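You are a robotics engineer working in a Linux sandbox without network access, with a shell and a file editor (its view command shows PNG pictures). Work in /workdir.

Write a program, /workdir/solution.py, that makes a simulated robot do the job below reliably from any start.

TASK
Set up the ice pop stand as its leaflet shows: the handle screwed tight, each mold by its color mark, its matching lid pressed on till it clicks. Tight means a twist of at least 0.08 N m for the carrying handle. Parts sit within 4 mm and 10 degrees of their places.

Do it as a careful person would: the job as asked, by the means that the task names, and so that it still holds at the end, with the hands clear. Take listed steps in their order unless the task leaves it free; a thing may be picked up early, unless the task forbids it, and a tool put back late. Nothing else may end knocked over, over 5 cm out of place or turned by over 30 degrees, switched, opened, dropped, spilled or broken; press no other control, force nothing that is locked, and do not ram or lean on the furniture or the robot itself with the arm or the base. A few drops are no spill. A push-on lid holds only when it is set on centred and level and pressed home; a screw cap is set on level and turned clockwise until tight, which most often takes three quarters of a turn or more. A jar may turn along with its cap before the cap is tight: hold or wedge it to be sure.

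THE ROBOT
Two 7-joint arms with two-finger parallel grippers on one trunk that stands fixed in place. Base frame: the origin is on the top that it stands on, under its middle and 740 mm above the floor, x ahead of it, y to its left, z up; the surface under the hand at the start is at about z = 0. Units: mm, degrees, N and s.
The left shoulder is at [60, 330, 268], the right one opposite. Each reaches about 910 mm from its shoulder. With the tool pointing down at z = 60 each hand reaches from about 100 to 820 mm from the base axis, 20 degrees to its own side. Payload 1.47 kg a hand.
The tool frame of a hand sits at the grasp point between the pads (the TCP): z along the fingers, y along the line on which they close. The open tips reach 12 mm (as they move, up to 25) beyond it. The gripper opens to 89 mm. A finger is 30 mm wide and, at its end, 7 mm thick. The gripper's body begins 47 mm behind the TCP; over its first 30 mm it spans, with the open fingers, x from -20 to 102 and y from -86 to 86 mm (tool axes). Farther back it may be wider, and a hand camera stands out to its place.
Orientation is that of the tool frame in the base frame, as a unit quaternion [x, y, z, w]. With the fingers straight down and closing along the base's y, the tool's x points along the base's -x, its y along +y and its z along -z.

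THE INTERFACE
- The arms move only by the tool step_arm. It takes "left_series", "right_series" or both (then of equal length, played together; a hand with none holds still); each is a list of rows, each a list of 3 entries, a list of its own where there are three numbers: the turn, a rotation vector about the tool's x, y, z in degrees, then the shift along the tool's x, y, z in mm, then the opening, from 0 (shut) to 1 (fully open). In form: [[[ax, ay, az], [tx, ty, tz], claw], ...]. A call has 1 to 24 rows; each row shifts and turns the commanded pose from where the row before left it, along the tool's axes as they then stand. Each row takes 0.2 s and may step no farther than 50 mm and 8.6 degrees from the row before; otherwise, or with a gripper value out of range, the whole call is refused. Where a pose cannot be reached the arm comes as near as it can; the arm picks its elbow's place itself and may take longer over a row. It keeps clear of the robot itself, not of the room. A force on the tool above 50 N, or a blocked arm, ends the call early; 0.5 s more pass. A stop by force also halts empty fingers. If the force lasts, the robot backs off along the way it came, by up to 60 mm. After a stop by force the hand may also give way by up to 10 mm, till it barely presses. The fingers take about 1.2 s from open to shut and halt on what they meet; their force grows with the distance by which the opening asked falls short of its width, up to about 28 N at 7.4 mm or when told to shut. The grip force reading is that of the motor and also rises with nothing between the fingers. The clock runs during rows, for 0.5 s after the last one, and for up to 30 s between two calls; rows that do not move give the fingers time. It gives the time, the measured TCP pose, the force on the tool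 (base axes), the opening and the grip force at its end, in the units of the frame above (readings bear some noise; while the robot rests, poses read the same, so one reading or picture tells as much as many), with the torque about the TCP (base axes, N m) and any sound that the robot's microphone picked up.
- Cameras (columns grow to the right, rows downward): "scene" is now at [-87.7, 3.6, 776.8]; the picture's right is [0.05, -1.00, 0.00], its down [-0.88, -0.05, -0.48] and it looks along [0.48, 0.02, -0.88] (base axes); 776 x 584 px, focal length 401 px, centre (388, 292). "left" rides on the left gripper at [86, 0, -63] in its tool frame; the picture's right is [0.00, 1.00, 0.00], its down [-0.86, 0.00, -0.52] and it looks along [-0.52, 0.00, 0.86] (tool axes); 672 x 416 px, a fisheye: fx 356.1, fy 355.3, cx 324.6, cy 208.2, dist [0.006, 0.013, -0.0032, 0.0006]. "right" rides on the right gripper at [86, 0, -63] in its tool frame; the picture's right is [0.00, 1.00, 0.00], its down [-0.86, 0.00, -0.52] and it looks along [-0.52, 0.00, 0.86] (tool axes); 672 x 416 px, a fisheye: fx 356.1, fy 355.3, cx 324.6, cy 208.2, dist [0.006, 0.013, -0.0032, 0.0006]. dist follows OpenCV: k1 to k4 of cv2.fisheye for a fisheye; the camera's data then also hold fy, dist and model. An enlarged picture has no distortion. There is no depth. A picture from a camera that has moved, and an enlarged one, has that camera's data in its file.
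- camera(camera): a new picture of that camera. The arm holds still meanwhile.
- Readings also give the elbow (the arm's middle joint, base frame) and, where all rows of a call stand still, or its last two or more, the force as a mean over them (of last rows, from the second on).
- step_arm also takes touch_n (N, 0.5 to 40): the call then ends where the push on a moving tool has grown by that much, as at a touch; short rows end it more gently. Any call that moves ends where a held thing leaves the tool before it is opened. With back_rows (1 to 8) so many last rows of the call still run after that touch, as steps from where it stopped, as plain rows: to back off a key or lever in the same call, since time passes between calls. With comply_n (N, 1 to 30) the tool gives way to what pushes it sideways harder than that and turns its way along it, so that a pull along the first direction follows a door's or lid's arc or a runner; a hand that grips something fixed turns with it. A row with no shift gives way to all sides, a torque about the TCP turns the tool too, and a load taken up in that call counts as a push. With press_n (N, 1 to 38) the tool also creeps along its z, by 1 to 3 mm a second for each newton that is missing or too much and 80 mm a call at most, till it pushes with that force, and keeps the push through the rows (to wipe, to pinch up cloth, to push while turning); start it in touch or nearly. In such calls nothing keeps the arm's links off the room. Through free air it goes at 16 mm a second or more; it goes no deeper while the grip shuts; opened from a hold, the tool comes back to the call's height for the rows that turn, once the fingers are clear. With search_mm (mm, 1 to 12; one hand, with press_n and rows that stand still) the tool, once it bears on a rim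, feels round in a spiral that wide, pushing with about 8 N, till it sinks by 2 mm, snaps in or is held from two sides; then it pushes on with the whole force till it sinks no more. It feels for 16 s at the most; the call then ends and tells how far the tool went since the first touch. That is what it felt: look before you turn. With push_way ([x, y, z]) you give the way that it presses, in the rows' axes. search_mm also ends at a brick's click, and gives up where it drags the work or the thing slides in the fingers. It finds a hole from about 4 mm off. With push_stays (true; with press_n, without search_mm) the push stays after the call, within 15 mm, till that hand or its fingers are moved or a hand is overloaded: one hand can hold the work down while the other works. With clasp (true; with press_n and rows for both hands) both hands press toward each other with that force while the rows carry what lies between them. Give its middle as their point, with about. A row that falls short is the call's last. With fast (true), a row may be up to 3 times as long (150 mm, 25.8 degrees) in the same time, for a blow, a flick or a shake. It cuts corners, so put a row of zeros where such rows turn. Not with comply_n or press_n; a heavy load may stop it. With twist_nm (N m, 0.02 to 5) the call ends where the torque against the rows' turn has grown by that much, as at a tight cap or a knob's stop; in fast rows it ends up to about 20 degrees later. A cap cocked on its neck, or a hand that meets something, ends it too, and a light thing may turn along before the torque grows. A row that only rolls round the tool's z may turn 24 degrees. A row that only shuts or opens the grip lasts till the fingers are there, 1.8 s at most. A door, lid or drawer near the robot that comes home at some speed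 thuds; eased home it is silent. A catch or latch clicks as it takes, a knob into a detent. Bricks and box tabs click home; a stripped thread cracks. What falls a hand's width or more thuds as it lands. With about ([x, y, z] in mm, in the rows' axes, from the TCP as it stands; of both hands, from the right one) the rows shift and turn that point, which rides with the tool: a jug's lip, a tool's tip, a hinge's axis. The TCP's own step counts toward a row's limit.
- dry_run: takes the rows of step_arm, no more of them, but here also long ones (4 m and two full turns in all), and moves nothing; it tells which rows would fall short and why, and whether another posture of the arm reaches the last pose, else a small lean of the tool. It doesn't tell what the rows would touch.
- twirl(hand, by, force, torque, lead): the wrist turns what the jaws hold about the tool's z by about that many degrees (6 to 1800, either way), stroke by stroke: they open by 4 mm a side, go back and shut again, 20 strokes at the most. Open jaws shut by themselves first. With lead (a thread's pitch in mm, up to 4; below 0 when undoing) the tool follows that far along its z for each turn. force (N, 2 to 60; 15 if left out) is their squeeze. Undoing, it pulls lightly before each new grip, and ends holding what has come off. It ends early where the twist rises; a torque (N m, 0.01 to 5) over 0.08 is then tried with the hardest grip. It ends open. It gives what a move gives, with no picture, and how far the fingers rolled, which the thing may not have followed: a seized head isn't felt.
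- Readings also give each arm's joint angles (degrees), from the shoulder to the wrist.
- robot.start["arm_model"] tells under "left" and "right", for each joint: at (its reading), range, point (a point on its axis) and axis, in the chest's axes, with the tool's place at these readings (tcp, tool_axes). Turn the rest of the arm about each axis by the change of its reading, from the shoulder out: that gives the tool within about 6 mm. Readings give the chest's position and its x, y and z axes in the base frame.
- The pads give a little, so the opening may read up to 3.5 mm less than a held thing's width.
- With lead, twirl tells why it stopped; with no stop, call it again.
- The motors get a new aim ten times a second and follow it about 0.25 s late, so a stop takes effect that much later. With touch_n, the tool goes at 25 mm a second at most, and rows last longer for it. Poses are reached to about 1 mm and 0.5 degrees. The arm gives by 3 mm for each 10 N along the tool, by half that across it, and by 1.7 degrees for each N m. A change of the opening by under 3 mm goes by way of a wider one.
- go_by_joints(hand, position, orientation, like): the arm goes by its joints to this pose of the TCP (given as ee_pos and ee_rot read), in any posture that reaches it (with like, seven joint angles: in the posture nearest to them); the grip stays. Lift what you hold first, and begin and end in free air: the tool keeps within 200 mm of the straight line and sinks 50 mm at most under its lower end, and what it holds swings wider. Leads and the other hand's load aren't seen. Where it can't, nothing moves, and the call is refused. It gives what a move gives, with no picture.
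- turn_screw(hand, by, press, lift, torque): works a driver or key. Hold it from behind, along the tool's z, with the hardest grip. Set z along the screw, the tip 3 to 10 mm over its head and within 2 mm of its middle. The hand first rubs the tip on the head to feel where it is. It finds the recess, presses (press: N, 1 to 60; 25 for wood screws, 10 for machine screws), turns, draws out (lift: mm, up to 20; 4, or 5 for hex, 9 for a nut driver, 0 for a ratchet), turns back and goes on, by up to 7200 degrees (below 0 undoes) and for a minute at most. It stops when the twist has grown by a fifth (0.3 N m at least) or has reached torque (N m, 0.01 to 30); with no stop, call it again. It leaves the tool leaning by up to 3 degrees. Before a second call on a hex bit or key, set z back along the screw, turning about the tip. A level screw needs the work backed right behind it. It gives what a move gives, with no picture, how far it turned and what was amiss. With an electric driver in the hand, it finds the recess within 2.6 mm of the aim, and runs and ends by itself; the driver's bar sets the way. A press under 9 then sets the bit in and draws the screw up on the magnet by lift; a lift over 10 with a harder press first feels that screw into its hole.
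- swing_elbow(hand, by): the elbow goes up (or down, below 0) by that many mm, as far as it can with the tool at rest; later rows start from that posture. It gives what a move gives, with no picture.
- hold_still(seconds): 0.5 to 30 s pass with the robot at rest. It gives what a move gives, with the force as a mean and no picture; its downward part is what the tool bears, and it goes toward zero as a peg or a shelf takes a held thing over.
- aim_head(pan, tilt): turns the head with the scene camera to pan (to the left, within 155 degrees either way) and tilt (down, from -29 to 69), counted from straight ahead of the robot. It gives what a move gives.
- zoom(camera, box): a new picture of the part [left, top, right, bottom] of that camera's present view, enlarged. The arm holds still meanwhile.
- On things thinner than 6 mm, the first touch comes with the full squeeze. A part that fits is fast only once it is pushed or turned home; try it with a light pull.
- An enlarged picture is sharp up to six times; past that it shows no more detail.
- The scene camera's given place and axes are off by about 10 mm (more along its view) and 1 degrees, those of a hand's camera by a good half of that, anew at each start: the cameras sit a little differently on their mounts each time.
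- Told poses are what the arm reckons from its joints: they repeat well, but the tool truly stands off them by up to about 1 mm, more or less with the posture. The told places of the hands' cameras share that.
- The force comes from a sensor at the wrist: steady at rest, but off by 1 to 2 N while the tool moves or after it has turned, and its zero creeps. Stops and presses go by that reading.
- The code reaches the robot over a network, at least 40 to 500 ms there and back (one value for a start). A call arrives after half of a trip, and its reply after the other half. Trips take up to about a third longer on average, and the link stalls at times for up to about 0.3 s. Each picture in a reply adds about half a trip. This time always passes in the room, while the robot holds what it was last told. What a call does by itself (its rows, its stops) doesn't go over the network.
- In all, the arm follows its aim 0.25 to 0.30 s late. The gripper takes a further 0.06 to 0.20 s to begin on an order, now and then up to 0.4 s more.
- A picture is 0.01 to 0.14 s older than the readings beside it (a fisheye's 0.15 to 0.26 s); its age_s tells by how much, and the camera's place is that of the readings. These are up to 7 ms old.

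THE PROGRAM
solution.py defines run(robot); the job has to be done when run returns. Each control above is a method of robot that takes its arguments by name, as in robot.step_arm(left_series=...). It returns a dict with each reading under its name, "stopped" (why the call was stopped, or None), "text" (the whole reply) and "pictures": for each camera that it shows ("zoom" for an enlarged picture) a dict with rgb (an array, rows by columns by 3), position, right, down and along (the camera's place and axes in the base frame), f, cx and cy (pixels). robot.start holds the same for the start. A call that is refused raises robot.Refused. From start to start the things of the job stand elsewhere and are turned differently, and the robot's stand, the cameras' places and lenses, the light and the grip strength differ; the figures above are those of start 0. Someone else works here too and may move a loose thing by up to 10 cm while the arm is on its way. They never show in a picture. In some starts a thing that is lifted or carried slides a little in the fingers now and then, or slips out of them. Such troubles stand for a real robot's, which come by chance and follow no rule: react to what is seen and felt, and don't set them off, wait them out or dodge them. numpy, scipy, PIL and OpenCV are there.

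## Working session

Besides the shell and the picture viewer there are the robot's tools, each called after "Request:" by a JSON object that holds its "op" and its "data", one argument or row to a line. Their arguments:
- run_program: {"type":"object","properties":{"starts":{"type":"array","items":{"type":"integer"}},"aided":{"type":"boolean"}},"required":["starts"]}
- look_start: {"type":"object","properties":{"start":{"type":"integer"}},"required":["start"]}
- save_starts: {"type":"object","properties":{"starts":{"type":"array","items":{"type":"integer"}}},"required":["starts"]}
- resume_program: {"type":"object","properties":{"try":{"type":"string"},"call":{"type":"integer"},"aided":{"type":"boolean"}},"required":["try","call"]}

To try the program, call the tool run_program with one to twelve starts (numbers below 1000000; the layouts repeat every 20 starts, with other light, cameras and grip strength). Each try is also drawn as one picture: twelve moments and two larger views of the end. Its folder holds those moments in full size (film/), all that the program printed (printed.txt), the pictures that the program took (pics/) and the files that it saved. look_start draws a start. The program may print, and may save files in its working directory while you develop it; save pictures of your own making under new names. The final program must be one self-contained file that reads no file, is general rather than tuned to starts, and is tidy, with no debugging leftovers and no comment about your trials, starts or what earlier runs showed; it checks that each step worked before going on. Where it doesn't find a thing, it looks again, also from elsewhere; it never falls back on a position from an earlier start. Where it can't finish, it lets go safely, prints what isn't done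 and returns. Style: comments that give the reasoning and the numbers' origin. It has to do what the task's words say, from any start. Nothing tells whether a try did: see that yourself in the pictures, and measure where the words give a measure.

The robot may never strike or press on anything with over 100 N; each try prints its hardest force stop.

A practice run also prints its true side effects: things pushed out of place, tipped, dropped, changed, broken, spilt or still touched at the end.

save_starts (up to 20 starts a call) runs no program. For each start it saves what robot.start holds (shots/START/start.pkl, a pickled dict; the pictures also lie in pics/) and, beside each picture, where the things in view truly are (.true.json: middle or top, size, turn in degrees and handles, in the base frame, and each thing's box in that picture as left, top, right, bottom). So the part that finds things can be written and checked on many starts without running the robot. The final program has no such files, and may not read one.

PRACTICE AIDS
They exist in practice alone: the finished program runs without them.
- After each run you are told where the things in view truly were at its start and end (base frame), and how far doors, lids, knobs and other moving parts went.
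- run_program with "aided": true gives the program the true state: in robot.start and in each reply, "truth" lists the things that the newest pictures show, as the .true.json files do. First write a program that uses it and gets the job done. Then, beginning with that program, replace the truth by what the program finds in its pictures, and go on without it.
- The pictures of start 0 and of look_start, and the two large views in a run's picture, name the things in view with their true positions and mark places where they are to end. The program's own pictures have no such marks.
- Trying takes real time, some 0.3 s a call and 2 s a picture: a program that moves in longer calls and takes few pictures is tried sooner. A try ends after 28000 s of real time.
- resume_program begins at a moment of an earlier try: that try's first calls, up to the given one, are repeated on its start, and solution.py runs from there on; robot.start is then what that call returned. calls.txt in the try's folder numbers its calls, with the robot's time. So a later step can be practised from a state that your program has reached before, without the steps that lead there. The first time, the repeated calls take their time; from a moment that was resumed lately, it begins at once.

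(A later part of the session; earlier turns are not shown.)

```bash
cd /workdir; cat src/70_plan.py
```

```text
# ---------------------------------------------------------------------------
# Choosing grasps
# ---------------------------------------------------------------------------

# Heights along a part: where the pads' middle goes when it is taken by its top end, to be fitted,
# or from the side, which leaves that end free for the other hand.
END_HOLD = {"mold": -6.0, "lid": 29.0, "handle": 137.0}
END_WIDTH = {"mold": 46.0, "lid": 22.0, "handle": 32.0}
SIDE_HOLD = {"mold": -55.0, "lid": -30.0, "handle": 70.0}
SIDE_WIDTH = {"mold": (42.0, 22.0), "lid": (11.0, 3.0), "handle": (12.0, 12.0)}     # along y, along x
# The way into the seat as (outward from the handle, up). It begins above the fitted parts, and a
# lid's plate, which would graze the knob, keeps outward till it is below it.
WAY_IN = {"mold": ((4, 100), (4, 60), (0, SLOT_DEPTH + 10), (0, 3)),
          "lid": ((5, 117), (5, STICK_LENGTH + 8), (3, STICK_LENGTH - 4), (0, 30), (0, 0)),
          "handle": ((0, 70), (0, STUD_HEIGHT + 8), (0, 0))}
AIR = 14.0      # the fingers come this much wider than a part,
WIDE = 18.0     # or this much, to a part in the other hand,
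LOOSE = 7.0     # and let go this much wider: fitted molds are only 20 mm apart
BEST_FIT = 9.0  # the merit of a fitting with 6 mm of room all round and a good view


class Grasp:
    """The tool's pose in a part's frame, the width between the pads, and how little it is liked.
    Its style is "end", "side" or "rough"."""

    def __init__(self, tool, width, cost, style):
        self.tool, self.hold = tool, inverse(tool)
        self.width, self.cost, self.style = width, cost, style
        self.opening = width + (LOOSE if style == "rough" else AIR)


def end_grasps(kind):
    """From the top end. A hand that leans toward its camera keeps its body off the handle, 32 mm
    from the slots, and sees the part better; other leans are for where the arm can't do that."""
    choices = {"handle": itertools.product(range(0, 360, 45), (0,), (0,)),
               "mold": itertools.product((0, 180), (15, 20, 8, 3, -15, -22), (0, 5)),
               "lid": itertools.product((0, 180), (12, 20, 5, 0, -15, -22), (0,))}[kind]
    return [Grasp(shift(z=END_HOLD[kind] + higher) @ pointing_down(yaw, lean) @ shift(z=-PAD_MIDDLE),
                  END_WIDTH[kind], min(0.25 * abs(lean - 14), 4) + 0.2 * higher, "end")
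            for yaw, lean, higher in choices]


def side_grasps(part, floor=-np.inf):
    """From the side; leaning or rolled, they can get by a neighbour."""
    grasps = []
    for side, yaw, lean, roll in itertools.product(range(0, 360, 90), (0, 180), (0, 15, -15, 30, -30, 50, -50),
                                                   (0, 8, -8, 14, -14)):
        width = SIDE_WIDTH[part.kind][side // 90 % 2]
        tool = (shift(z=SIDE_HOLD[part.kind]) @ turn(z=side) @ turn(y=90) @ turn(x=roll) @ pointing_down(yaw, lean)
                @ shift(z=8 - fingertip(width)))
        # The tips reach 8 mm past the axis, or as far as the floor lets them.
        tips = min(lowest(part.pose @ tool @ hand_boxes(opening)[:2]) for opening in (width, width + AIR))
        back = max(0.0, floor + 2.5 - tips) / max(0.5, -(part.pose @ tool)[2, 2])
        if back < 10:
            # With the camera on the side of the top end, it sees the other hand come.
            cost = 0.1 * abs(lean) + 0.25 * abs(roll) + (yaw == 180) + (width < SIDE_WIDTH[part.kind][0])
            grasps.append(Grasp(tool @ shift(z=-back), width, cost, "side"))
    return grasps


def skin(part):
    """Points all over a part's sides, in its own frame, 3 mm apart along it."""
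    rings = [points.reshape(-1, RING, 3) for points in part.shape]
    return np.concatenate([np.linspace(a, b, 2 + int(abs(a[0, 2] - b[0, 2]) / 3)).reshape(-1, 3)
                           for levels in rings for a, b in zip(levels, levels[1:])])


def rough_grasps(part, firm):
    """Anywhere along a part and from any side: only good for getting it out of a tight place.
    A firm one has the part's widest place well inside the pads; others may squeeze it out."""
    grasps, body = [], skin(part)
    for along, side, yaw, lean, roll in itertools.product(
            np.linspace(body[:, 2].min(), body[:, 2].max(), 9), range(0, 360, 90), (0, 180),
            range(-90, 90, 15), (0, 12, -12) if firm else (0, 12, -12, 24, -24)):
        tool = shift(z=along) @ turn(z=side) @ turn(y=90) @ turn(x=roll) @ pointing_down(yaw, lean)
        slant = angle_between((part.pose @ tool)[:3, 2], (0, 0, -1))
        x, y, z = carry(inverse(tool), body).T
        for bite in (26, 18, 13 if firm else 10) if slant < 65 else ():
            tips = z[np.abs(x) < 16].min() + bite
            inner, outer = y[(np.abs(x) < 10) & (z < tips - 8)], y[(np.abs(x) < 17) & (z < tips + 5 * firm)]
            if len(inner) and np.ptp(inner) > np.ptp(outer) - (2 if firm else 20):
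                cost = abs(roll) / 6 + slant / 25 + abs(along - MIDDLES[part.kind]) / 20 + 60 / bite
                middle = shift(0, (outer.min() + outer.max()) / 2, tips - fingertip(np.ptp(outer)))
                grasps.append(Grasp(tool @ middle, np.ptp(outer), cost, "rough"))
    return grasps


def room_between(given, width, grasp):
    """The room between a hand that holds a part and then leaves, and one that comes to a grasp."""
    going = [given @ shift(z=-back) @ hand_boxes(width + air) for back, air in ((0, 0), (0, AIR), (30, AIR))]
    return gap(going, [grasp.tool @ shift(z=-back) @ hand_boxes(grasp.width + air)
                       for back, air in ((50, WIDE), (25, WIDE), (0, WIDE), (0, 0))])


def steepest(tool):
    """The most upright direction along the pads' faces, which is the way to come to a part."""
    way = (0, 0, 1) - tool[2, 1] * tool[:3, 1]
    return way / np.linalg.norm(way)


class Planner(Survey):
    """Picks, among many grasps and poses, those with room round them that the arms can reach."""

    def __init__(self, robot):
        super().__init__(robot)
        self.misses = []    # of each pick or drag that went wrong: where the part's middle was, and the tool's goal

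    def outward(self, part):
        return self.stand.pose[:3, 0] * self.seats.get(part.colour, (0,))[0]

    def way_in(self, part, hold, yaw):
        """The tool's poses on the way into the seat."""
        last = self.seat(part) @ turn(z=yaw) @ inverse(hold)
        return [shift(*(out * self.outward(part) + (0, 0, up))) @ last for out, up in WAY_IN[part.kind]]

    def room_on(self, way, part, hold):
        """The least gap round a hand and its part on the way into the seat, and as it lets go."""
        return self.hand_room([way[0]] + stepped(way[0], way[1:], 10), END_WIDTH[part.kind] + LOOSE,
                              [part, self.base_of(part), self.stand], hold @ part.solid, STAND_TOP)

    def plan_fit(self, arm, part, hold):
        """The best turn of a held part in its seat: (merit, yaw), or None if it is not held for that."""
        pads = carry(inverse(hold), (0, 0, PAD_MIDDLE)) - (0, 0, END_HOLD[part.kind])
        if angle_between(hold[:3, 2], (0, 0, -1)) > 40 or np.abs(pads).max() > 15:
            return None
        options = []
        for yaw in (range(0, 360, 45) if part.kind == "handle" else (0, 180)):
            way = self.way_in(part, hold, yaw)
            room = self.room_on(way, part, hold)
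            # From the outer side the camera sees the seat past the handle and the other row.
            facing = way[-1][:3, 0] @ (self.stand.pose[:3, 0] if part.kind == "handle" else self.outward(part))
            options.append((min(room, 6) + 3 * (abs(facing) if part.kind == "handle" else facing), room, yaw, way))
        for merit, room, yaw, way in sorted(options, key=lambda option: -option[0]):
            track = room > 1.5 and self.reach(arm, way)
            if track:   # how near the robot lets its arms come is known only roughly
                return merit - max(0.0, 30 - self.elbow_room(arm, track, self.other(arm).rest_joints)) / 4, yaw
        return None

    def fittings(self, arm, part):
        """The grasps by the top end with which an arm can fit a part: (merit, grasp), the best first."""
        found = [(self.plan_fit(arm, part, grasp.hold), grasp) for grasp in end_grasps(part.kind)]
        return sorted(((fit[0], grasp) for fit, grasp in found if fit), key=lambda option: -option[0])

    def missed(self, tool):
        """How often it has gone wrong with the tool about there."""
        return sum(distance(tool, goal) < 15 and angle_between(tool[:3, 2], goal[:3, 2]) < 14 for _, goal in self.misses)

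    def pick_options(self, part, grasps, floor, least=1.0):
        """Grasps with room to come to them, for each hand: (merit, arm, grasp, way down), the best first."""
        options = []
        for grasp in grasps:
            tool = part.pose @ grasp.tool
            if self.hand_room([tool], grasp.opening, [part], floor=floor) < least:
                continue
            for up in (steepest(tool), -tool[:3, 2])[:1 + (grasp.style == "rough")]:
                poses = [shift(*(up * height)) @ tool for height in range(90, -1, -15)]
                room = min(self.hand_room(poses, opening, [part], floor=floor)
                           for opening in (grasp.opening, grasp.width))
                if room > least:
                    merit = min(room, 9) - grasp.cost + 20 * (grasp.style == "end") - 6 * self.missed(tool)
                    options += [(merit + 0.02 * arm.sign * tool[1, 3], arm, grasp, poses) for arm in self.arms]
                    break
        return sorted(options, key=lambda option: -option[0])

    def plan_pick(self, part):
        """The hand, grasp and way down to take a part with: by its top end if that leads to the seat,
        else by its side, so that the other hand can take that end. None if it is boxed in."""
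        fittings = {arm: self.fittings(arm, part) for arm in self.arms}
        if not any(fittings.values()):
            raise Trouble(f"there is no room to fit the {part.name}")
        floor = carry(part.pose, np.concatenate(part.shape))[:, 2].min()
        lifted = np.array([shift(z=up) @ part.pose for up in range(15, 90, 15)])[:, None] @ part.solid
        grasps = end_grasps(part.kind) + (side_grasps(part, floor) if gap(lifted, self.things([part])) > -3 else [])
        grasps = [grasp for grasp in grasps if angle_between((part.pose @ grasp.tool)[:3, 2], (0, 0, -1)) < 50]
        best, plan = -np.inf, None
        for merit, arm, grasp, poses in self.pick_options(part, grasps, floor):
            if best >= merit + BEST_FIT:
                break
            if grasp.style == "end":
                onward = (more for more, end in fittings[arm] if np.allclose(end.tool, grasp.tool))
            else:
                onward = (more for more, end in fittings[self.other(arm)] if room_between(grasp.tool, grasp.width, end) > 7)
            merit += next(onward, -np.inf)
            if merit > best and self.reach(arm, poses) and self.rehearse(arm, poses):
                best, plan = merit, (arm, grasp, poses)
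        return plan

    def plan_rough_pick(self, part, firm):
        """The same, with any grasp that lifts the part out. If it need not be firm, the hand may
        also graze the boxes round the other things, which are on the large side."""
        floor = min(lowest(part.pose @ part.solid), BOARD_TOP) + 1
        for _, arm, grasp, poses in self.pick_options(part, rough_grasps(part, firm), floor, 1.0 if firm else -0.9):
            if gap(np.array(poses)[:, None] @ hand_boxes(grasp.opening)[2:], part.pose @ part.solid) > 0:
                if self.reach(arm, poses) and self.rehearse(arm, poses):
                    return arm, grasp, poses
        return None

    def openness(self, part, solid):
        """How good a place is for a part's boxes: free all round, on the boards short of their rails,
        and with room for a hand between it and the robot."""
        spot, rack = solid[0, :2, 3], self.rack[:2, 3]
        astray = np.linalg.norm(spot - np.clip(spot, rack + (-170, -270), rack + (-70, 270)))
        cramped = max(0.0, 240 - cdist([spot], POSTS).min())
        return gap(solid, self.things([part]) + self.backdrop, enough=30.0) - (astray + cramped) / 5

    def plan_drag(self, part):
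        """The hand and its way to slide a lying part into the open, with shut fingers pressed on its back."""
        points, solid, things = carry(part.pose, skin(part)), part.pose @ part.solid, self.things([part])
        things += self.boards if points[:, 2].min() < BOARD_TOP / 2 else []
        if np.ptp(points[:, 2]) > 70:
            return None     # it would only be knocked over
        options = []
        for yaw, length in itertools.product(range(0, 360, 20), (40, 75, 110)):
            slide = shift(*(length * turn(z=yaw)[:3, 0]))
            if gap(np.array(stepped(np.eye(4), [slide], 8))[:, None] @ solid, things) > min(gap(solid, things), 0) - 2:
                # It follows best when it is held by its middle, or else by the end that goes ahead.
                for along in (0, 22 * np.sign(part.pose[:3, 2] @ slide[:3, 3])):
                    x, y, _ = part.middle() + along * part.pose[:3, 2]
                    spot = x, y, points[np.linalg.norm(points[:, :2] - (x, y), axis=1) < 14, 2].max()
                    repeats = sum(np.linalg.norm((goal[:3, 3] - carry(slide, spot))[:2]) < 30 for _, goal in self.misses)
                    merit = self.openness(part, slide @ solid) - length / 15 - abs(along) / 4 - 20 * repeats
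                    options.append((merit, spot, slide))
        for _, spot, slide in sorted(options, key=lambda option: -option[0])[:24]:
            for arm, lean, yaw in itertools.product(sorted(self.arms, key=lambda arm: -arm.sign * spot[1]),
                                                    (0, 20, -20, 40, -40), range(0, 360, 30)):
                tool = shift(*spot) @ pointing_down(yaw, lean) @ shift(-16 * np.sign(lean), 0, -fingertip(0))
                way = [shift(z=80) @ tool, tool, slide @ tool, shift(z=80) @ slide @ tool]
                if (self.hand_room(stepped(way[0], way, 12), 0, [part], floor=0) > 3
                        and self.reach(arm, way) and self.rehearse(arm, way)):
                    return arm, None, way
        return None

    def plans(self, part):
        """Ways to get at a part, each (arm, grasp, way) or None, from the usual one to the last resort."""
        yield from [self.plan_pick(part)] * 2
        yield self.plan_rough_pick(part, firm=True)
        yield self.plan_drag(part)
        yield self.plan_rough_pick(part, firm=False)

    def ways_out(self, arm):
        """Ways to lift a held part from among other things, those first that graze least."""
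        part, options = arm.load, []
        things = self.things([part])
        # What it seems to pass through has a hole there, which it leaves freely along its own length.
        whole = [thing for thing in things if gap(part.pose @ part.solid, thing) > -2]
        axes = [(part.pose[:3, 2], whole)] + [(axis, things) for axis in (*np.eye(3)[:2], arm.pose[:3, 2])]
        for (axis, in_the_way), length in itertools.product(axes, (0, 15, -15, 30, -30, 45, -45, 70, -70)):
            corners = [shift(*(length * axis)) @ shift(z=up) @ arm.pose for up in (2, 110)]
            legs = (stepped(arm.pose, corners[:1], 5), in_the_way), (stepped(corners[0], corners[1:], 5), things)
            if (length * axis[2] > -2 and (length or in_the_way is whole) and arm.can_go(corners)
                    and self.hand_room(legs[0][0] + legs[1][0], arm.width, [part], floor=0) > -1):
                grazing = sum(1 - gap(pose @ arm.hold @ part.solid, solids, enough=1.0)
                              for poses, solids in legs for pose in poses)
                options.append((grazing + abs(length) / 10, corners))
        return [corners for _, corners in sorted(options, key=lambda option: option[0])]

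    def plan_rest(self, arm):
        """The way down to where a held part can be left: where it came from, or else on free ground,
        in one of its ways to rest or just as it is held."""
        part, poses = arm.load, []
        spots = sorted(grid(25, 125, 350) + (300, 0, BOARD_TOP), key=lambda spot: abs(spot[1] - 200 * arm.sign) / 20
                       - self.openness(part, np.array([shift(*spot) @ box((-50, 50), (-50, 50), (0, 80))])))
        for spot in spots[:4]:
            poses += [resting(part, spot, way, yaw) for way in RESTING[part.kind] for yaw in range(0, 360, 45)]
        for spot, lean, yaw in itertools.product(spots[:2], (0, 30, -30), range(0, 360, 90)):
            held = pointing_down(yaw, lean) @ arm.hold
            poses.append(shift(*spot) @ shift(z=-lowest(held @ part.solid)) @ held)
        for pose in ([] if part.home is None else [part.home]) + poses:
            for spin in range(0, 360, 180 if part.colour else 30):
                way = [shift(z=up) @ pose @ turn(z=spin) @ inverse(arm.hold) for up in (90, 45, 0)]
                if (angle_between(way[0][:3, 2], (0, 0, -1)) < 55
                        and self.hand_room(way, arm.width + LOOSE, [part], floor=BOARD_TOP - 3) > 0
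                        and self.reach(arm, way)):
                    return way
        raise Trouble(f"there is no room to set the {part.name} down")

    def plan_hold(self, helper, way):
        """The tool's pose on the stand to hold it down, leaning away from the hand that turns the handle."""
        working = self.reach(self.other(helper), way)[-1]
        swept = np.array([way[-1] @ turn(z=roll) for roll in range(0, 360, 15)])[:, None] @ hand_boxes(48)
        options = []
        for end, yaw, lean in itertools.product((1, -1), range(-50, 51, 10), (50, 45, 55)):
            # The camera is on the upper, inner side; the tips' outer corner touches.
            place = shift(0, 80 * end) @ turn(z=90 * end + yaw) @ pointing_down(0, -lean) @ shift(16, 0, -fingertip(0))
            poses = [shift(z=up) @ self.stand.pose @ place for up in (70, 40, 0)]
            room = min(self.hand_room(poses, 0, [self.stand, self.handle], floor=0), gap(poses[-1] @ hand_boxes(0), swept))
            if room > 3:
                options.append((min(room, 12) - 0.1 * abs(yaw) + 0.05 * helper.sign * poses[0][1, 3], place, poses))
        for _, place, poses in sorted(options, key=lambda option: -option[0]):
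            track = self.reach(helper, poses)
            if track and self.arm_room(helper, poses[-1:], track[-1:], way[-1], working) > 3:
                return place
        raise Trouble("there is no room to hold the stand")

    def plan_handover(self, giver):
        """Where a part changes hands: the giver's pose, and the taker's grasp.

        That is by the top end. If the giver has that end but the part has slid, it is taken by
        the side, to be given back.
        """
        part, taker = giver.load, self.other(giver)
        given, options = inverse(giver.hold), []
        by_the_side = [(-BEST_FIT, grasp) for grasp in side_grasps(part) if grasp.cost < 2]
        for merit, grasp in self.fittings(taker, part) + by_the_side:
            room = room_between(given, giver.width, grasp)
            if room > 3:
                options.append((merit + min(room, 10) / 2 - grasp.cost, grasp))
        # Low and well out to one side, where a part that falls lands on open ground; but farther
        # than 250 mm across, the other arm is too stretched to work.
        sides = [np.clip(self.rack[1, 3] + side * giver.sign, -250, 250) for side in (240, 200, 130)]
        places = sorted(itertools.product((330, 290), set(sides), (150, 200, 250, 300), (0, 25, -25), (0, 15, -15)),
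                        key=lambda p: -p[0] / 100 - giver.sign * p[1] / 50 + p[2] / 50 + abs(p[3]) / 10 + abs(p[4]) / 12)
        for _, grasp in sorted(options, key=lambda option: -option[0]):
            # The hands come from above like the arms of a V, each from its own side.
            up, across = -given[:3, 2] - grasp.tool[:3, 2], (grasp.tool[:3, 2] - given[:3, 2]) * giver.sign
            frame = shift(*part.middle(np.eye(4)))
            frame[:3, :3] = np.transpose([v / np.linalg.norm(v) for v in (np.cross(across, up), across, up)])
            for *spot, yaw, tip in places:
                pose = shift(*spot) @ turn(z=yaw) @ turn(x=tip) @ inverse(frame)
                gives = [pose @ given @ shift(z=-back) for back in (0, 60)]
                takes = [pose @ grasp.tool @ shift(z=-back) for back in (60, 0)]
                if self.hand_room(gives + takes, 60, [part]) < 20:
                    continue
                giving, taking = self.reach(giver, gives), self.reach(taker, takes)
                if (giving and taking and all(map(taker.at_ease, taking))
                        and self.arm_room(taker, takes[:1], taking[:1], gives[0], giving[0]) > 10):
                    return gives[0], grasp
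        raise Trouble(f"there is no room to pass the {part.name} over")
```

```bash
cd /workdir; cat src/80_job.py
```

```text
# ---------------------------------------------------------------------------
# The job
# ---------------------------------------------------------------------------

ATTEMPTS = 14           # at one part
SEARCHES = 2            # of the whole table, before a part is given up as lost
FAULTS = Trouble, ValueError, cv2.error     # a picture that can't be worked on is a trouble like any other
DRAG_FORCE = 5.0        # N: well over the 1 to 2 N by which the force reading is off
THREAD_PITCH = 1.25     # the stud is an M8
TWIST = 0.15            # N m: about twice what counts as tight


class Job(Planner):

    # -- Taking parts

    def fetch(self, part):
        """Take a part up; gives the arm that holds it. If it is boxed in, or each miss calls for
        something new, it is first lifted or dragged out."""
        plans = itertools.cycle(filter(None, self.plans(part)))
        misses = sum(np.linalg.norm(middle - part.middle()) < 30 for middle, _ in self.misses)
        plan = next(itertools.islice(plans, misses, None), None)
        if not plan:
            part.hint, part.pose = part.pose, None
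            raise Trouble(f"there is no room to take the {part.name}")
        arm, grasp, way = plan
        self.misses.append((part.middle(), way[-1]))    # till it is up, or somewhere else
        self.retire(self.other(arm))
        if not grasp:
            self.drag(part, arm, way)
        else:
            self.pick(part, arm, grasp, way)
            if grasp.style != "rough":
                return arm
            part.home = None
            self.put_back(arm)
        raise Trouble(f"the {part.name} had to be moved into the open first")

    def drag(self, part, arm, way):
        self.grip(arm, 0.0)
        self.travel(arm, *way)
        if 3 < self.feel(arm, shift(z=-10) @ way[1], force=3.0) < 20:
            self.play(arm, stepped(arm.pose, [level_with(way[2], arm.pose)], 4), press_n=DRAG_FORCE,
                      push_way=(arm.pose[:3, :3].T @ (0, 0, -1)).tolist())
        part.hint, part.pose = way[2] @ inverse(way[1]) @ part.pose, None
        self.move(arm, shift(z=80) @ arm.pose)

    def pick(self, part, arm, grasp, way):
        up = (way[0] - way[-1])[:3, 3] / distance(way[0], way[-1])
        self.grip(arm, grasp.opening)
        self.travel(arm, shift(*(85 * up)) @ way[-1], way[-1])
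        # Look from above and once more from just over it: someone may have moved it meanwhile.
        part.home = part.pose
        for heights in ((42,), (36, 0)):
            view = self.look(arm, corners_of(part, 20))
            seen = self.sight(part, [view], (3, 3, 0.7, 0.1, 0.1, 3), LIKELY if grasp.style == "rough" else FAIR)
            if not seen or distance(part.pose, part.home) > 6:
                part.hint, part.pose = part.pose if seen else None, None
                raise Trouble(f"the {part.name} is no longer where it was")
            goal = part.pose @ grasp.tool
            short = self.feel(arm, *[shift(*(height * up)) @ goal for height in heights])
            if short > 5:
                break
        if short > 5 or not self.take(arm, part, grasp) or not self.lift(arm, grasp):
            part.hint, part.pose = part.pose, None
            self.move(arm, shift(*(60 * up)) @ arm.pose)
            raise Trouble(f"the fingers did not get the {part.name} up")
        self.misses = []

    def take(self, arm, part, grasp):
        """Shut the fingers on a part, which centres it; if its width is wrong, open them again."""
        opening = arm.opening
        self.grip(arm, 0.0)
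        # In a rough grasp the part may turn its narrow way.
        narrowest = 1.5 if grasp.style == "rough" else max(grasp.width - 4.5, grasp.width / 2)
        if not narrowest < arm.width < grasp.width + 4.5:
            self.grip(arm, opening)
            return False
        hold = inverse(arm.pose) @ part.pose
        arm.load, arm.hold, arm.held_width = part, shift(y=-(hold @ grasp.tool)[1, 3]) @ hold, arm.width
        return True

    def lift(self, arm, grasp):
        """Lift what has been taken; from a tight place by feel, and if it won't come, let go."""
        if grasp.style == "side" or grasp.style == "end" and arm.load.pose[2, 2] > 0.99:
            self.move(arm, shift(z=90) @ arm.pose)
            return True
        start = arm.pose
        for corners in self.ways_out(arm)[:4]:
            if self.feel(arm, *corners, force=10.0) < 4:
                return True
            self.feel(arm, start, force=10.0)
        arm.load = None
        self.grip(arm, grasp.opening)
        return False

    def hand_over(self, giver):
        part, taker = giver.load, self.other(giver)
        place, grasp = self.plan_handover(giver)
        self.travel(giver, place, place @ shift(z=-60))
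        self.grip(taker, grasp.width + WIDE)
        self.travel(taker, part.pose @ grasp.tool @ shift(z=-60), part.pose @ grasp.tool)
        self.sight_load(giver, [self.look(giver), self.look(taker)])
        goal = part.pose @ grasp.tool
        way = [goal @ shift(z=-back) for back in (50, 25, 0)]
        if gap(np.array(way)[:, None] @ hand_boxes(taker.width), giver.hand()) < 1.5 or not taker.can_go(way):
            raise Trouble(f"the {part.name} has slid in the {giver.side} hand")
        short = self.feel(taker, *way)
        try:
            self.check_load(giver)
            if short > 5 or not self.take(taker, part, grasp):
                raise Trouble(f"the fingers did not get round the {part.name}")
        except Trouble:
            self.move(taker, taker.pose @ shift(z=-60))
            raise
        giver.load = None
        self.grip(giver, giver.width + AIR)
        self.move(giver, giver.pose @ shift(z=-60))
        self.retire(giver)
        self.check_load(taker)
        return taker

    def settle(self, arm, goal, sideways):
        """Lower a held part the last bit by feel; if it lands on an edge, try all round that, most of
        all sideways. Tells whether it came down to within 3 mm, or clicked."""
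        clicks = self.clicks
        for off, across in ((0, 0), (-2.5, 0), (2.5, 0), (0, -1.5), (0, 1.5), (-5, 0), (5, 0)):
            aim = shift(*(off * sideways + across * np.cross((0, 0, 1), sideways))) @ goal
            self.feel(arm, shift(z=3) @ arm.pose, shift(z=10) @ aim, shift(z=-5) @ aim, force=5.0, stride=2.0)
            if (arm.pose - goal)[2, 3] < 3 or self.clicks > clicks:
                return True
        return False

    def put_back(self, arm):
        """Set a held part down by feel. It may tip over then, so it has to be found anew."""
        part = arm.load
        try:
            way = self.plan_rest(arm)
            self.retire(self.other(arm))
            self.travel(arm, *way)
        except Trouble:
            if not arm.load:
                raise
            way = [level_with(arm.pose, shift(z=20))]   # with no way to a better place, straight down
        if self.feel(arm, shift(z=10) @ way[-1]) < 4:
            self.settle(arm, way[-1], way[-1][:3, 0] * (1, 1, 0))
        arm.load, part.hint, part.pose = None, part.pose, None
        self.grip(arm, arm.width + AIR)
        self.move(arm, shift(z=90) @ arm.pose)

    def bring(self, arm, way):
        """Carry a part to its way in. Any large turn is made first, beside the stand and the rack."""
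        x, y, z = arm.pose[:3, 3]
        if abs(y - self.rack[1, 3]) < 130:
            y = self.rack[1, 3] + 200 * arm.sign
        stops = [pose.copy() for pose in (arm.pose, way[0])]
        for stop in stops:
            stop[:3, 3] = np.clip(x, 260, max(300, self.rack[0, 3] - 100)), y, max(z, way[0][2, 3] - 30)
        for stop, onward in zip(stops, ((), way)) if misturn(*stops) > 25 else ():
            try:
                poses = self.route(arm, stop, onward)
            except Trouble:
                break
            if distance(arm.pose, stop) > 10 or misturn(arm.pose, stop) > 10:
                if arm.at_ease(arm.follow(poses, arm.joints, spare=0.0)[-1]):
                    self.play(arm, poses)
        self.travel(arm, *way)

    # -- Fitting them

    def line_up(self, arm, yaw):
        """Look at the seat and the held part in one picture; gives the way in as it then is."""
        part = arm.load
        # A mold's own hand sees it nearly end on, where its gloss mirrors what is behind it.
        views = self.side_view(self.other(arm), part) if part.kind == "mold" else []
        view = self.look(arm)
        if not self.sight(self.stand, [view], FLAT):
            raise Trouble("the stand is not where it was")
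        self.sight_load(arm, views + [view])
        if part.kind == "lid" and not self.sight(self.base_of(part), [view], (1.5, 1.5, 0.1, 0.3, 0.3, 2), LIKELY):
            raise Trouble(f"the {part.colour} mold is not seen in its slot")
        way = self.way_in(part, arm.hold, yaw)
        if self.room_on(way, part, arm.hold) < 0.5 or not arm.can_go(way[1:]):
            raise Trouble(f"the {part.name} has slid in the {arm.side} hand")
        return way

    def back_out(self, arm, part, up):
        """Straight up out of the seat, then outward past the handle's knob."""
        self.move(arm, shift(z=30) @ arm.pose, shift(*(6 * self.outward(part) + (0, 0, up))) @ arm.pose)

    def let_go(self, arm):
        """Leave a part in its seat, and look whether it sits there."""
        part, arm.load = arm.load, None
        self.grip(arm, arm.width + LOOSE)
        self.back_out(arm, part, 70)
        part.fitted = self.in_place(part, [self.look(arm)])
        if not part.fitted:
            raise Trouble(f"the {part.name} is not seen in its place")

    def seat_mold(self, arm, yaw):
        mold, way = arm.load, self.line_up(arm, yaw)
        self.ease(arm, *way[:-1])
        entered = self.settle(arm, shift(z=SLOT_DEPTH - 11) @ way[-1], self.outward(mold))
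        # Only from deep in its slot does a mold drop home rather than topple.
        if not entered or self.feel(arm, level_with(arm.pose, way[-1]), force=8.0) > 6:
            raise Trouble(f"the {mold.name} stuck on its way into the slot")
        self.let_go(arm)

    def press_lid(self, arm, yaw):
        lid, clicks = arm.load, self.clicks
        # One look, from up high: lower down, the stick's tip is lost against a mold of its colour.
        way = self.line_up(arm, yaw)
        self.ease(arm, *way[:-1])
        if self.settle(arm, way[-1], self.outward(lid)):
            # A lid that is set on right clicks under a light touch; at 30 N its tab slides in the fingers.
            for force in (10, 16, 22):
                if self.clicks == clicks:
                    self.feel(arm, shift(z=-8) @ arm.pose, force=force, stride=2.0)
        if self.clicks == clicks:
            raise Trouble(f"the {lid.name} did not click")
        self.let_go(arm)

    def hold_stand(self, helper, way):
        """Press on one end of the stand with shut fingers, clear of the other hand's way in."""
        place = self.plan_hold(helper, way)
        self.grip(helper, 0.0)
        self.travel(helper, shift(z=70) @ self.stand.pose @ place, self.stand.pose @ place)
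        if not self.sight(self.stand, [self.look(helper)], FLAT):
            raise Trouble("the stand is not where it was")
        self.ease(helper, shift(z=10) @ self.stand.pose @ place)
        if not 2 < self.feel(helper, shift(z=-8) @ self.stand.pose @ place, force=3.0, stride=2.0) < 13:
            raise Trouble("the fingers did not meet the stand")
        self.call("step_arm", **{f"{helper.side}_series": [[[0, 0, 0], [0, 0, 0], 0.0]] * 4}, press_n=10,
                  push_stays=True, push_way=(helper.pose[:3, :3].T @ (0, 0, -1)).tolist())

    def stud_views(self):
        """The stud and what is just over it, enlarged, from both hands."""
        near = carry(self.stand.pose, grid(1, 1, 1, 1) * (22, 22, 30) + (0, 0, 25))
        views = [self.look(arm, near) for arm in self.arms]
        for view in views:
            self.pin_to_stand(view)
        return views

    def set_on_stud(self, arm, yaw):
        """Lower the socket over the stud; tells whether it went on.

        It has under 1 mm of play, which is about how well a move lands, so this may take a few
        goes. Once on, it sinks 7 mm to where the thread begins.
        """
        handle = arm.load
        self.ease(arm, self.line_up(arm, yaw)[1])
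        for go in range(8):
            self.sight_load(arm, self.stud_views())
            way = self.way_in(handle, arm.hold, yaw)
            if distance(arm.pose, way[1]) < 0.6 + 0.3 * go or go == 7:
                self.feel(arm, level_with(arm.pose, way[2]), force=3.0, stride=2.0)
                if (handle.pose - self.stand.pose)[2, 3] < STUD_HEIGHT - 4:
                    return True
            if go < 7:
                self.move(arm, way[1])
        return False

    def screw_handle(self, arm, yaw):
        handle = arm.load
        on = self.set_on_stud(arm, yaw)
        # The wrist turns about the tool's axis. If the handle has slid off that, and the stud
        # holds it up, take it anew.
        square = shift(z=END_HOLD["handle"] + 4) @ self.stand.pose @ pointing_down(heading(arm.pose) - heading(self.stand.pose))
        square = square @ shift(z=-PAD_MIDDLE)
        slid = np.linalg.norm((square - arm.pose)[:2, 3]) > 2 or misturn(square, arm.pose) > 2
        if slid and not on:
            raise Trouble("the handle did not go onto the stud")
        arm.load, handle.pose = None, self.seat(handle)
        if slid:
            self.grip(arm, END_WIDTH["handle"] + AIR)
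            self.move(arm, square)
        for _ in range(4):      # it takes three turns
            stop = self.call("twirl", hand=arm.side, by=720, torque=TWIST, lead=THREAD_PITCH)["stopped"] or ""
            if "torque" in stop:
                break
        arm.opening = arm.width
        seen = self.sight(handle, self.stud_views(), (0.5, 0.5, 2, 0.5, 0.5, 0.1))
        if "torque" in stop and seen and distance(handle.pose, self.stand.pose) < 2.5:
            handle.pose, handle.fitted = self.seat(handle), True
            self.back_out(arm, handle, 70)
            return
        if stop:    # it has stuck above its seat
            self.call("twirl", hand=arm.side, by=-1440, lead=-THREAD_PITCH)
            self.grip(arm, END_WIDTH["handle"] + AIR)
        raise Trouble("the handle did not screw home")

    # -- The whole

    def fit(self, part):
        """One attempt at a part, from wherever it is now."""
        arm = next((arm for arm in self.arms if arm.load is part), None)
        if not arm:
            if part.pose is None:
                self.hunt(part)
            arm = self.fetch(part)
        for handovers in range(3):
            fitting = self.plan_fit(arm, part, arm.hold)
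            if fitting or handovers == 2:
                break
            arm = self.hand_over(arm)
        if not fitting:
            raise Trouble(f"there is no room to fit the {part.name}")
        yaw, helper = fitting[1], self.other(arm)
        try:
            if part is self.handle:
                self.hold_stand(helper, self.way_in(part, arm.hold, yaw))
            self.bring(arm, self.way_in(part, arm.hold, yaw))
            {"handle": self.screw_handle, "mold": self.seat_mold, "lid": self.press_lid}[part.kind](arm, yaw)
        except Trouble:
            if arm.pose[2, 3] < 230:
                self.back_out(arm, part, 90)
            raise
        finally:
            if helper.pose[2, 3] < 100:
                self.move(helper, shift(z=70) @ helper.pose)

    def persist(self, part):
        """Attempts at a part, with a look round after each trouble."""
        self.barred = []
        failures = 0    # with the present grip; after three it is given up for a new one
        for attempt in range(ATTEMPTS):
            try:
                if failures >= 3:
                    self.empty_hands()
                    failures = 0
                if attempt:
                    self.look_round()
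                self.fit(part)
                return
            except FAULTS as fault:
                print(f"Trouble: {fault}.")
                failures = failures + 1 if any(arm.load for arm in self.arms) else 0
                if part.searches == SEARCHES:
                    break
        self.empty_hands()

    def empty_hands(self):
        for arm in self.arms:
            if arm.load:
                self.put_back(arm)

    def assemble(self):
        """The handle, the molds and the lids, in the leaflet's order."""
        for part in self.parts[1:]:
            if not part.fitted and (part.kind != "lid" or self.base_of(part).fitted):
                self.persist(part)

    def inspect(self):
        """A last look at the whole. A lid in its place shows that its mold is in its own."""
        self.look_round()
        scene = self.look(None, corners_of(self.handle, 100, self.stand.pose))
        for part in self.parts[1:]:
            if part.fitted and not (part.kind == "mold" and self.lids[part.colour].fitted):
                part.fitted = self.in_place(part, [scene])

    def stand_down(self):
        self.empty_hands()
        for arm in self.arms:
            self.retire(arm)


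def tried(step, times):
    """Do a step till it ends without a fault, so many times at most; tells whether it did."""
    for _ in range(times):
        try:
            step()
            return True
        except FAULTS as fault:
            print(f"Trouble: {fault}.")
    return False


def run(robot):
    job = Job(robot)
    if tried(job.survey, 4) and tried(job.assemble, 1):
        tried(job.inspect, 2)
    tried(job.stand_down, 3)
    left = [part.name for part in job.parts[1:] if not part.fitted]
    print("Not done: " + ", ".join(left) if left else "All parts are fitted.")
```

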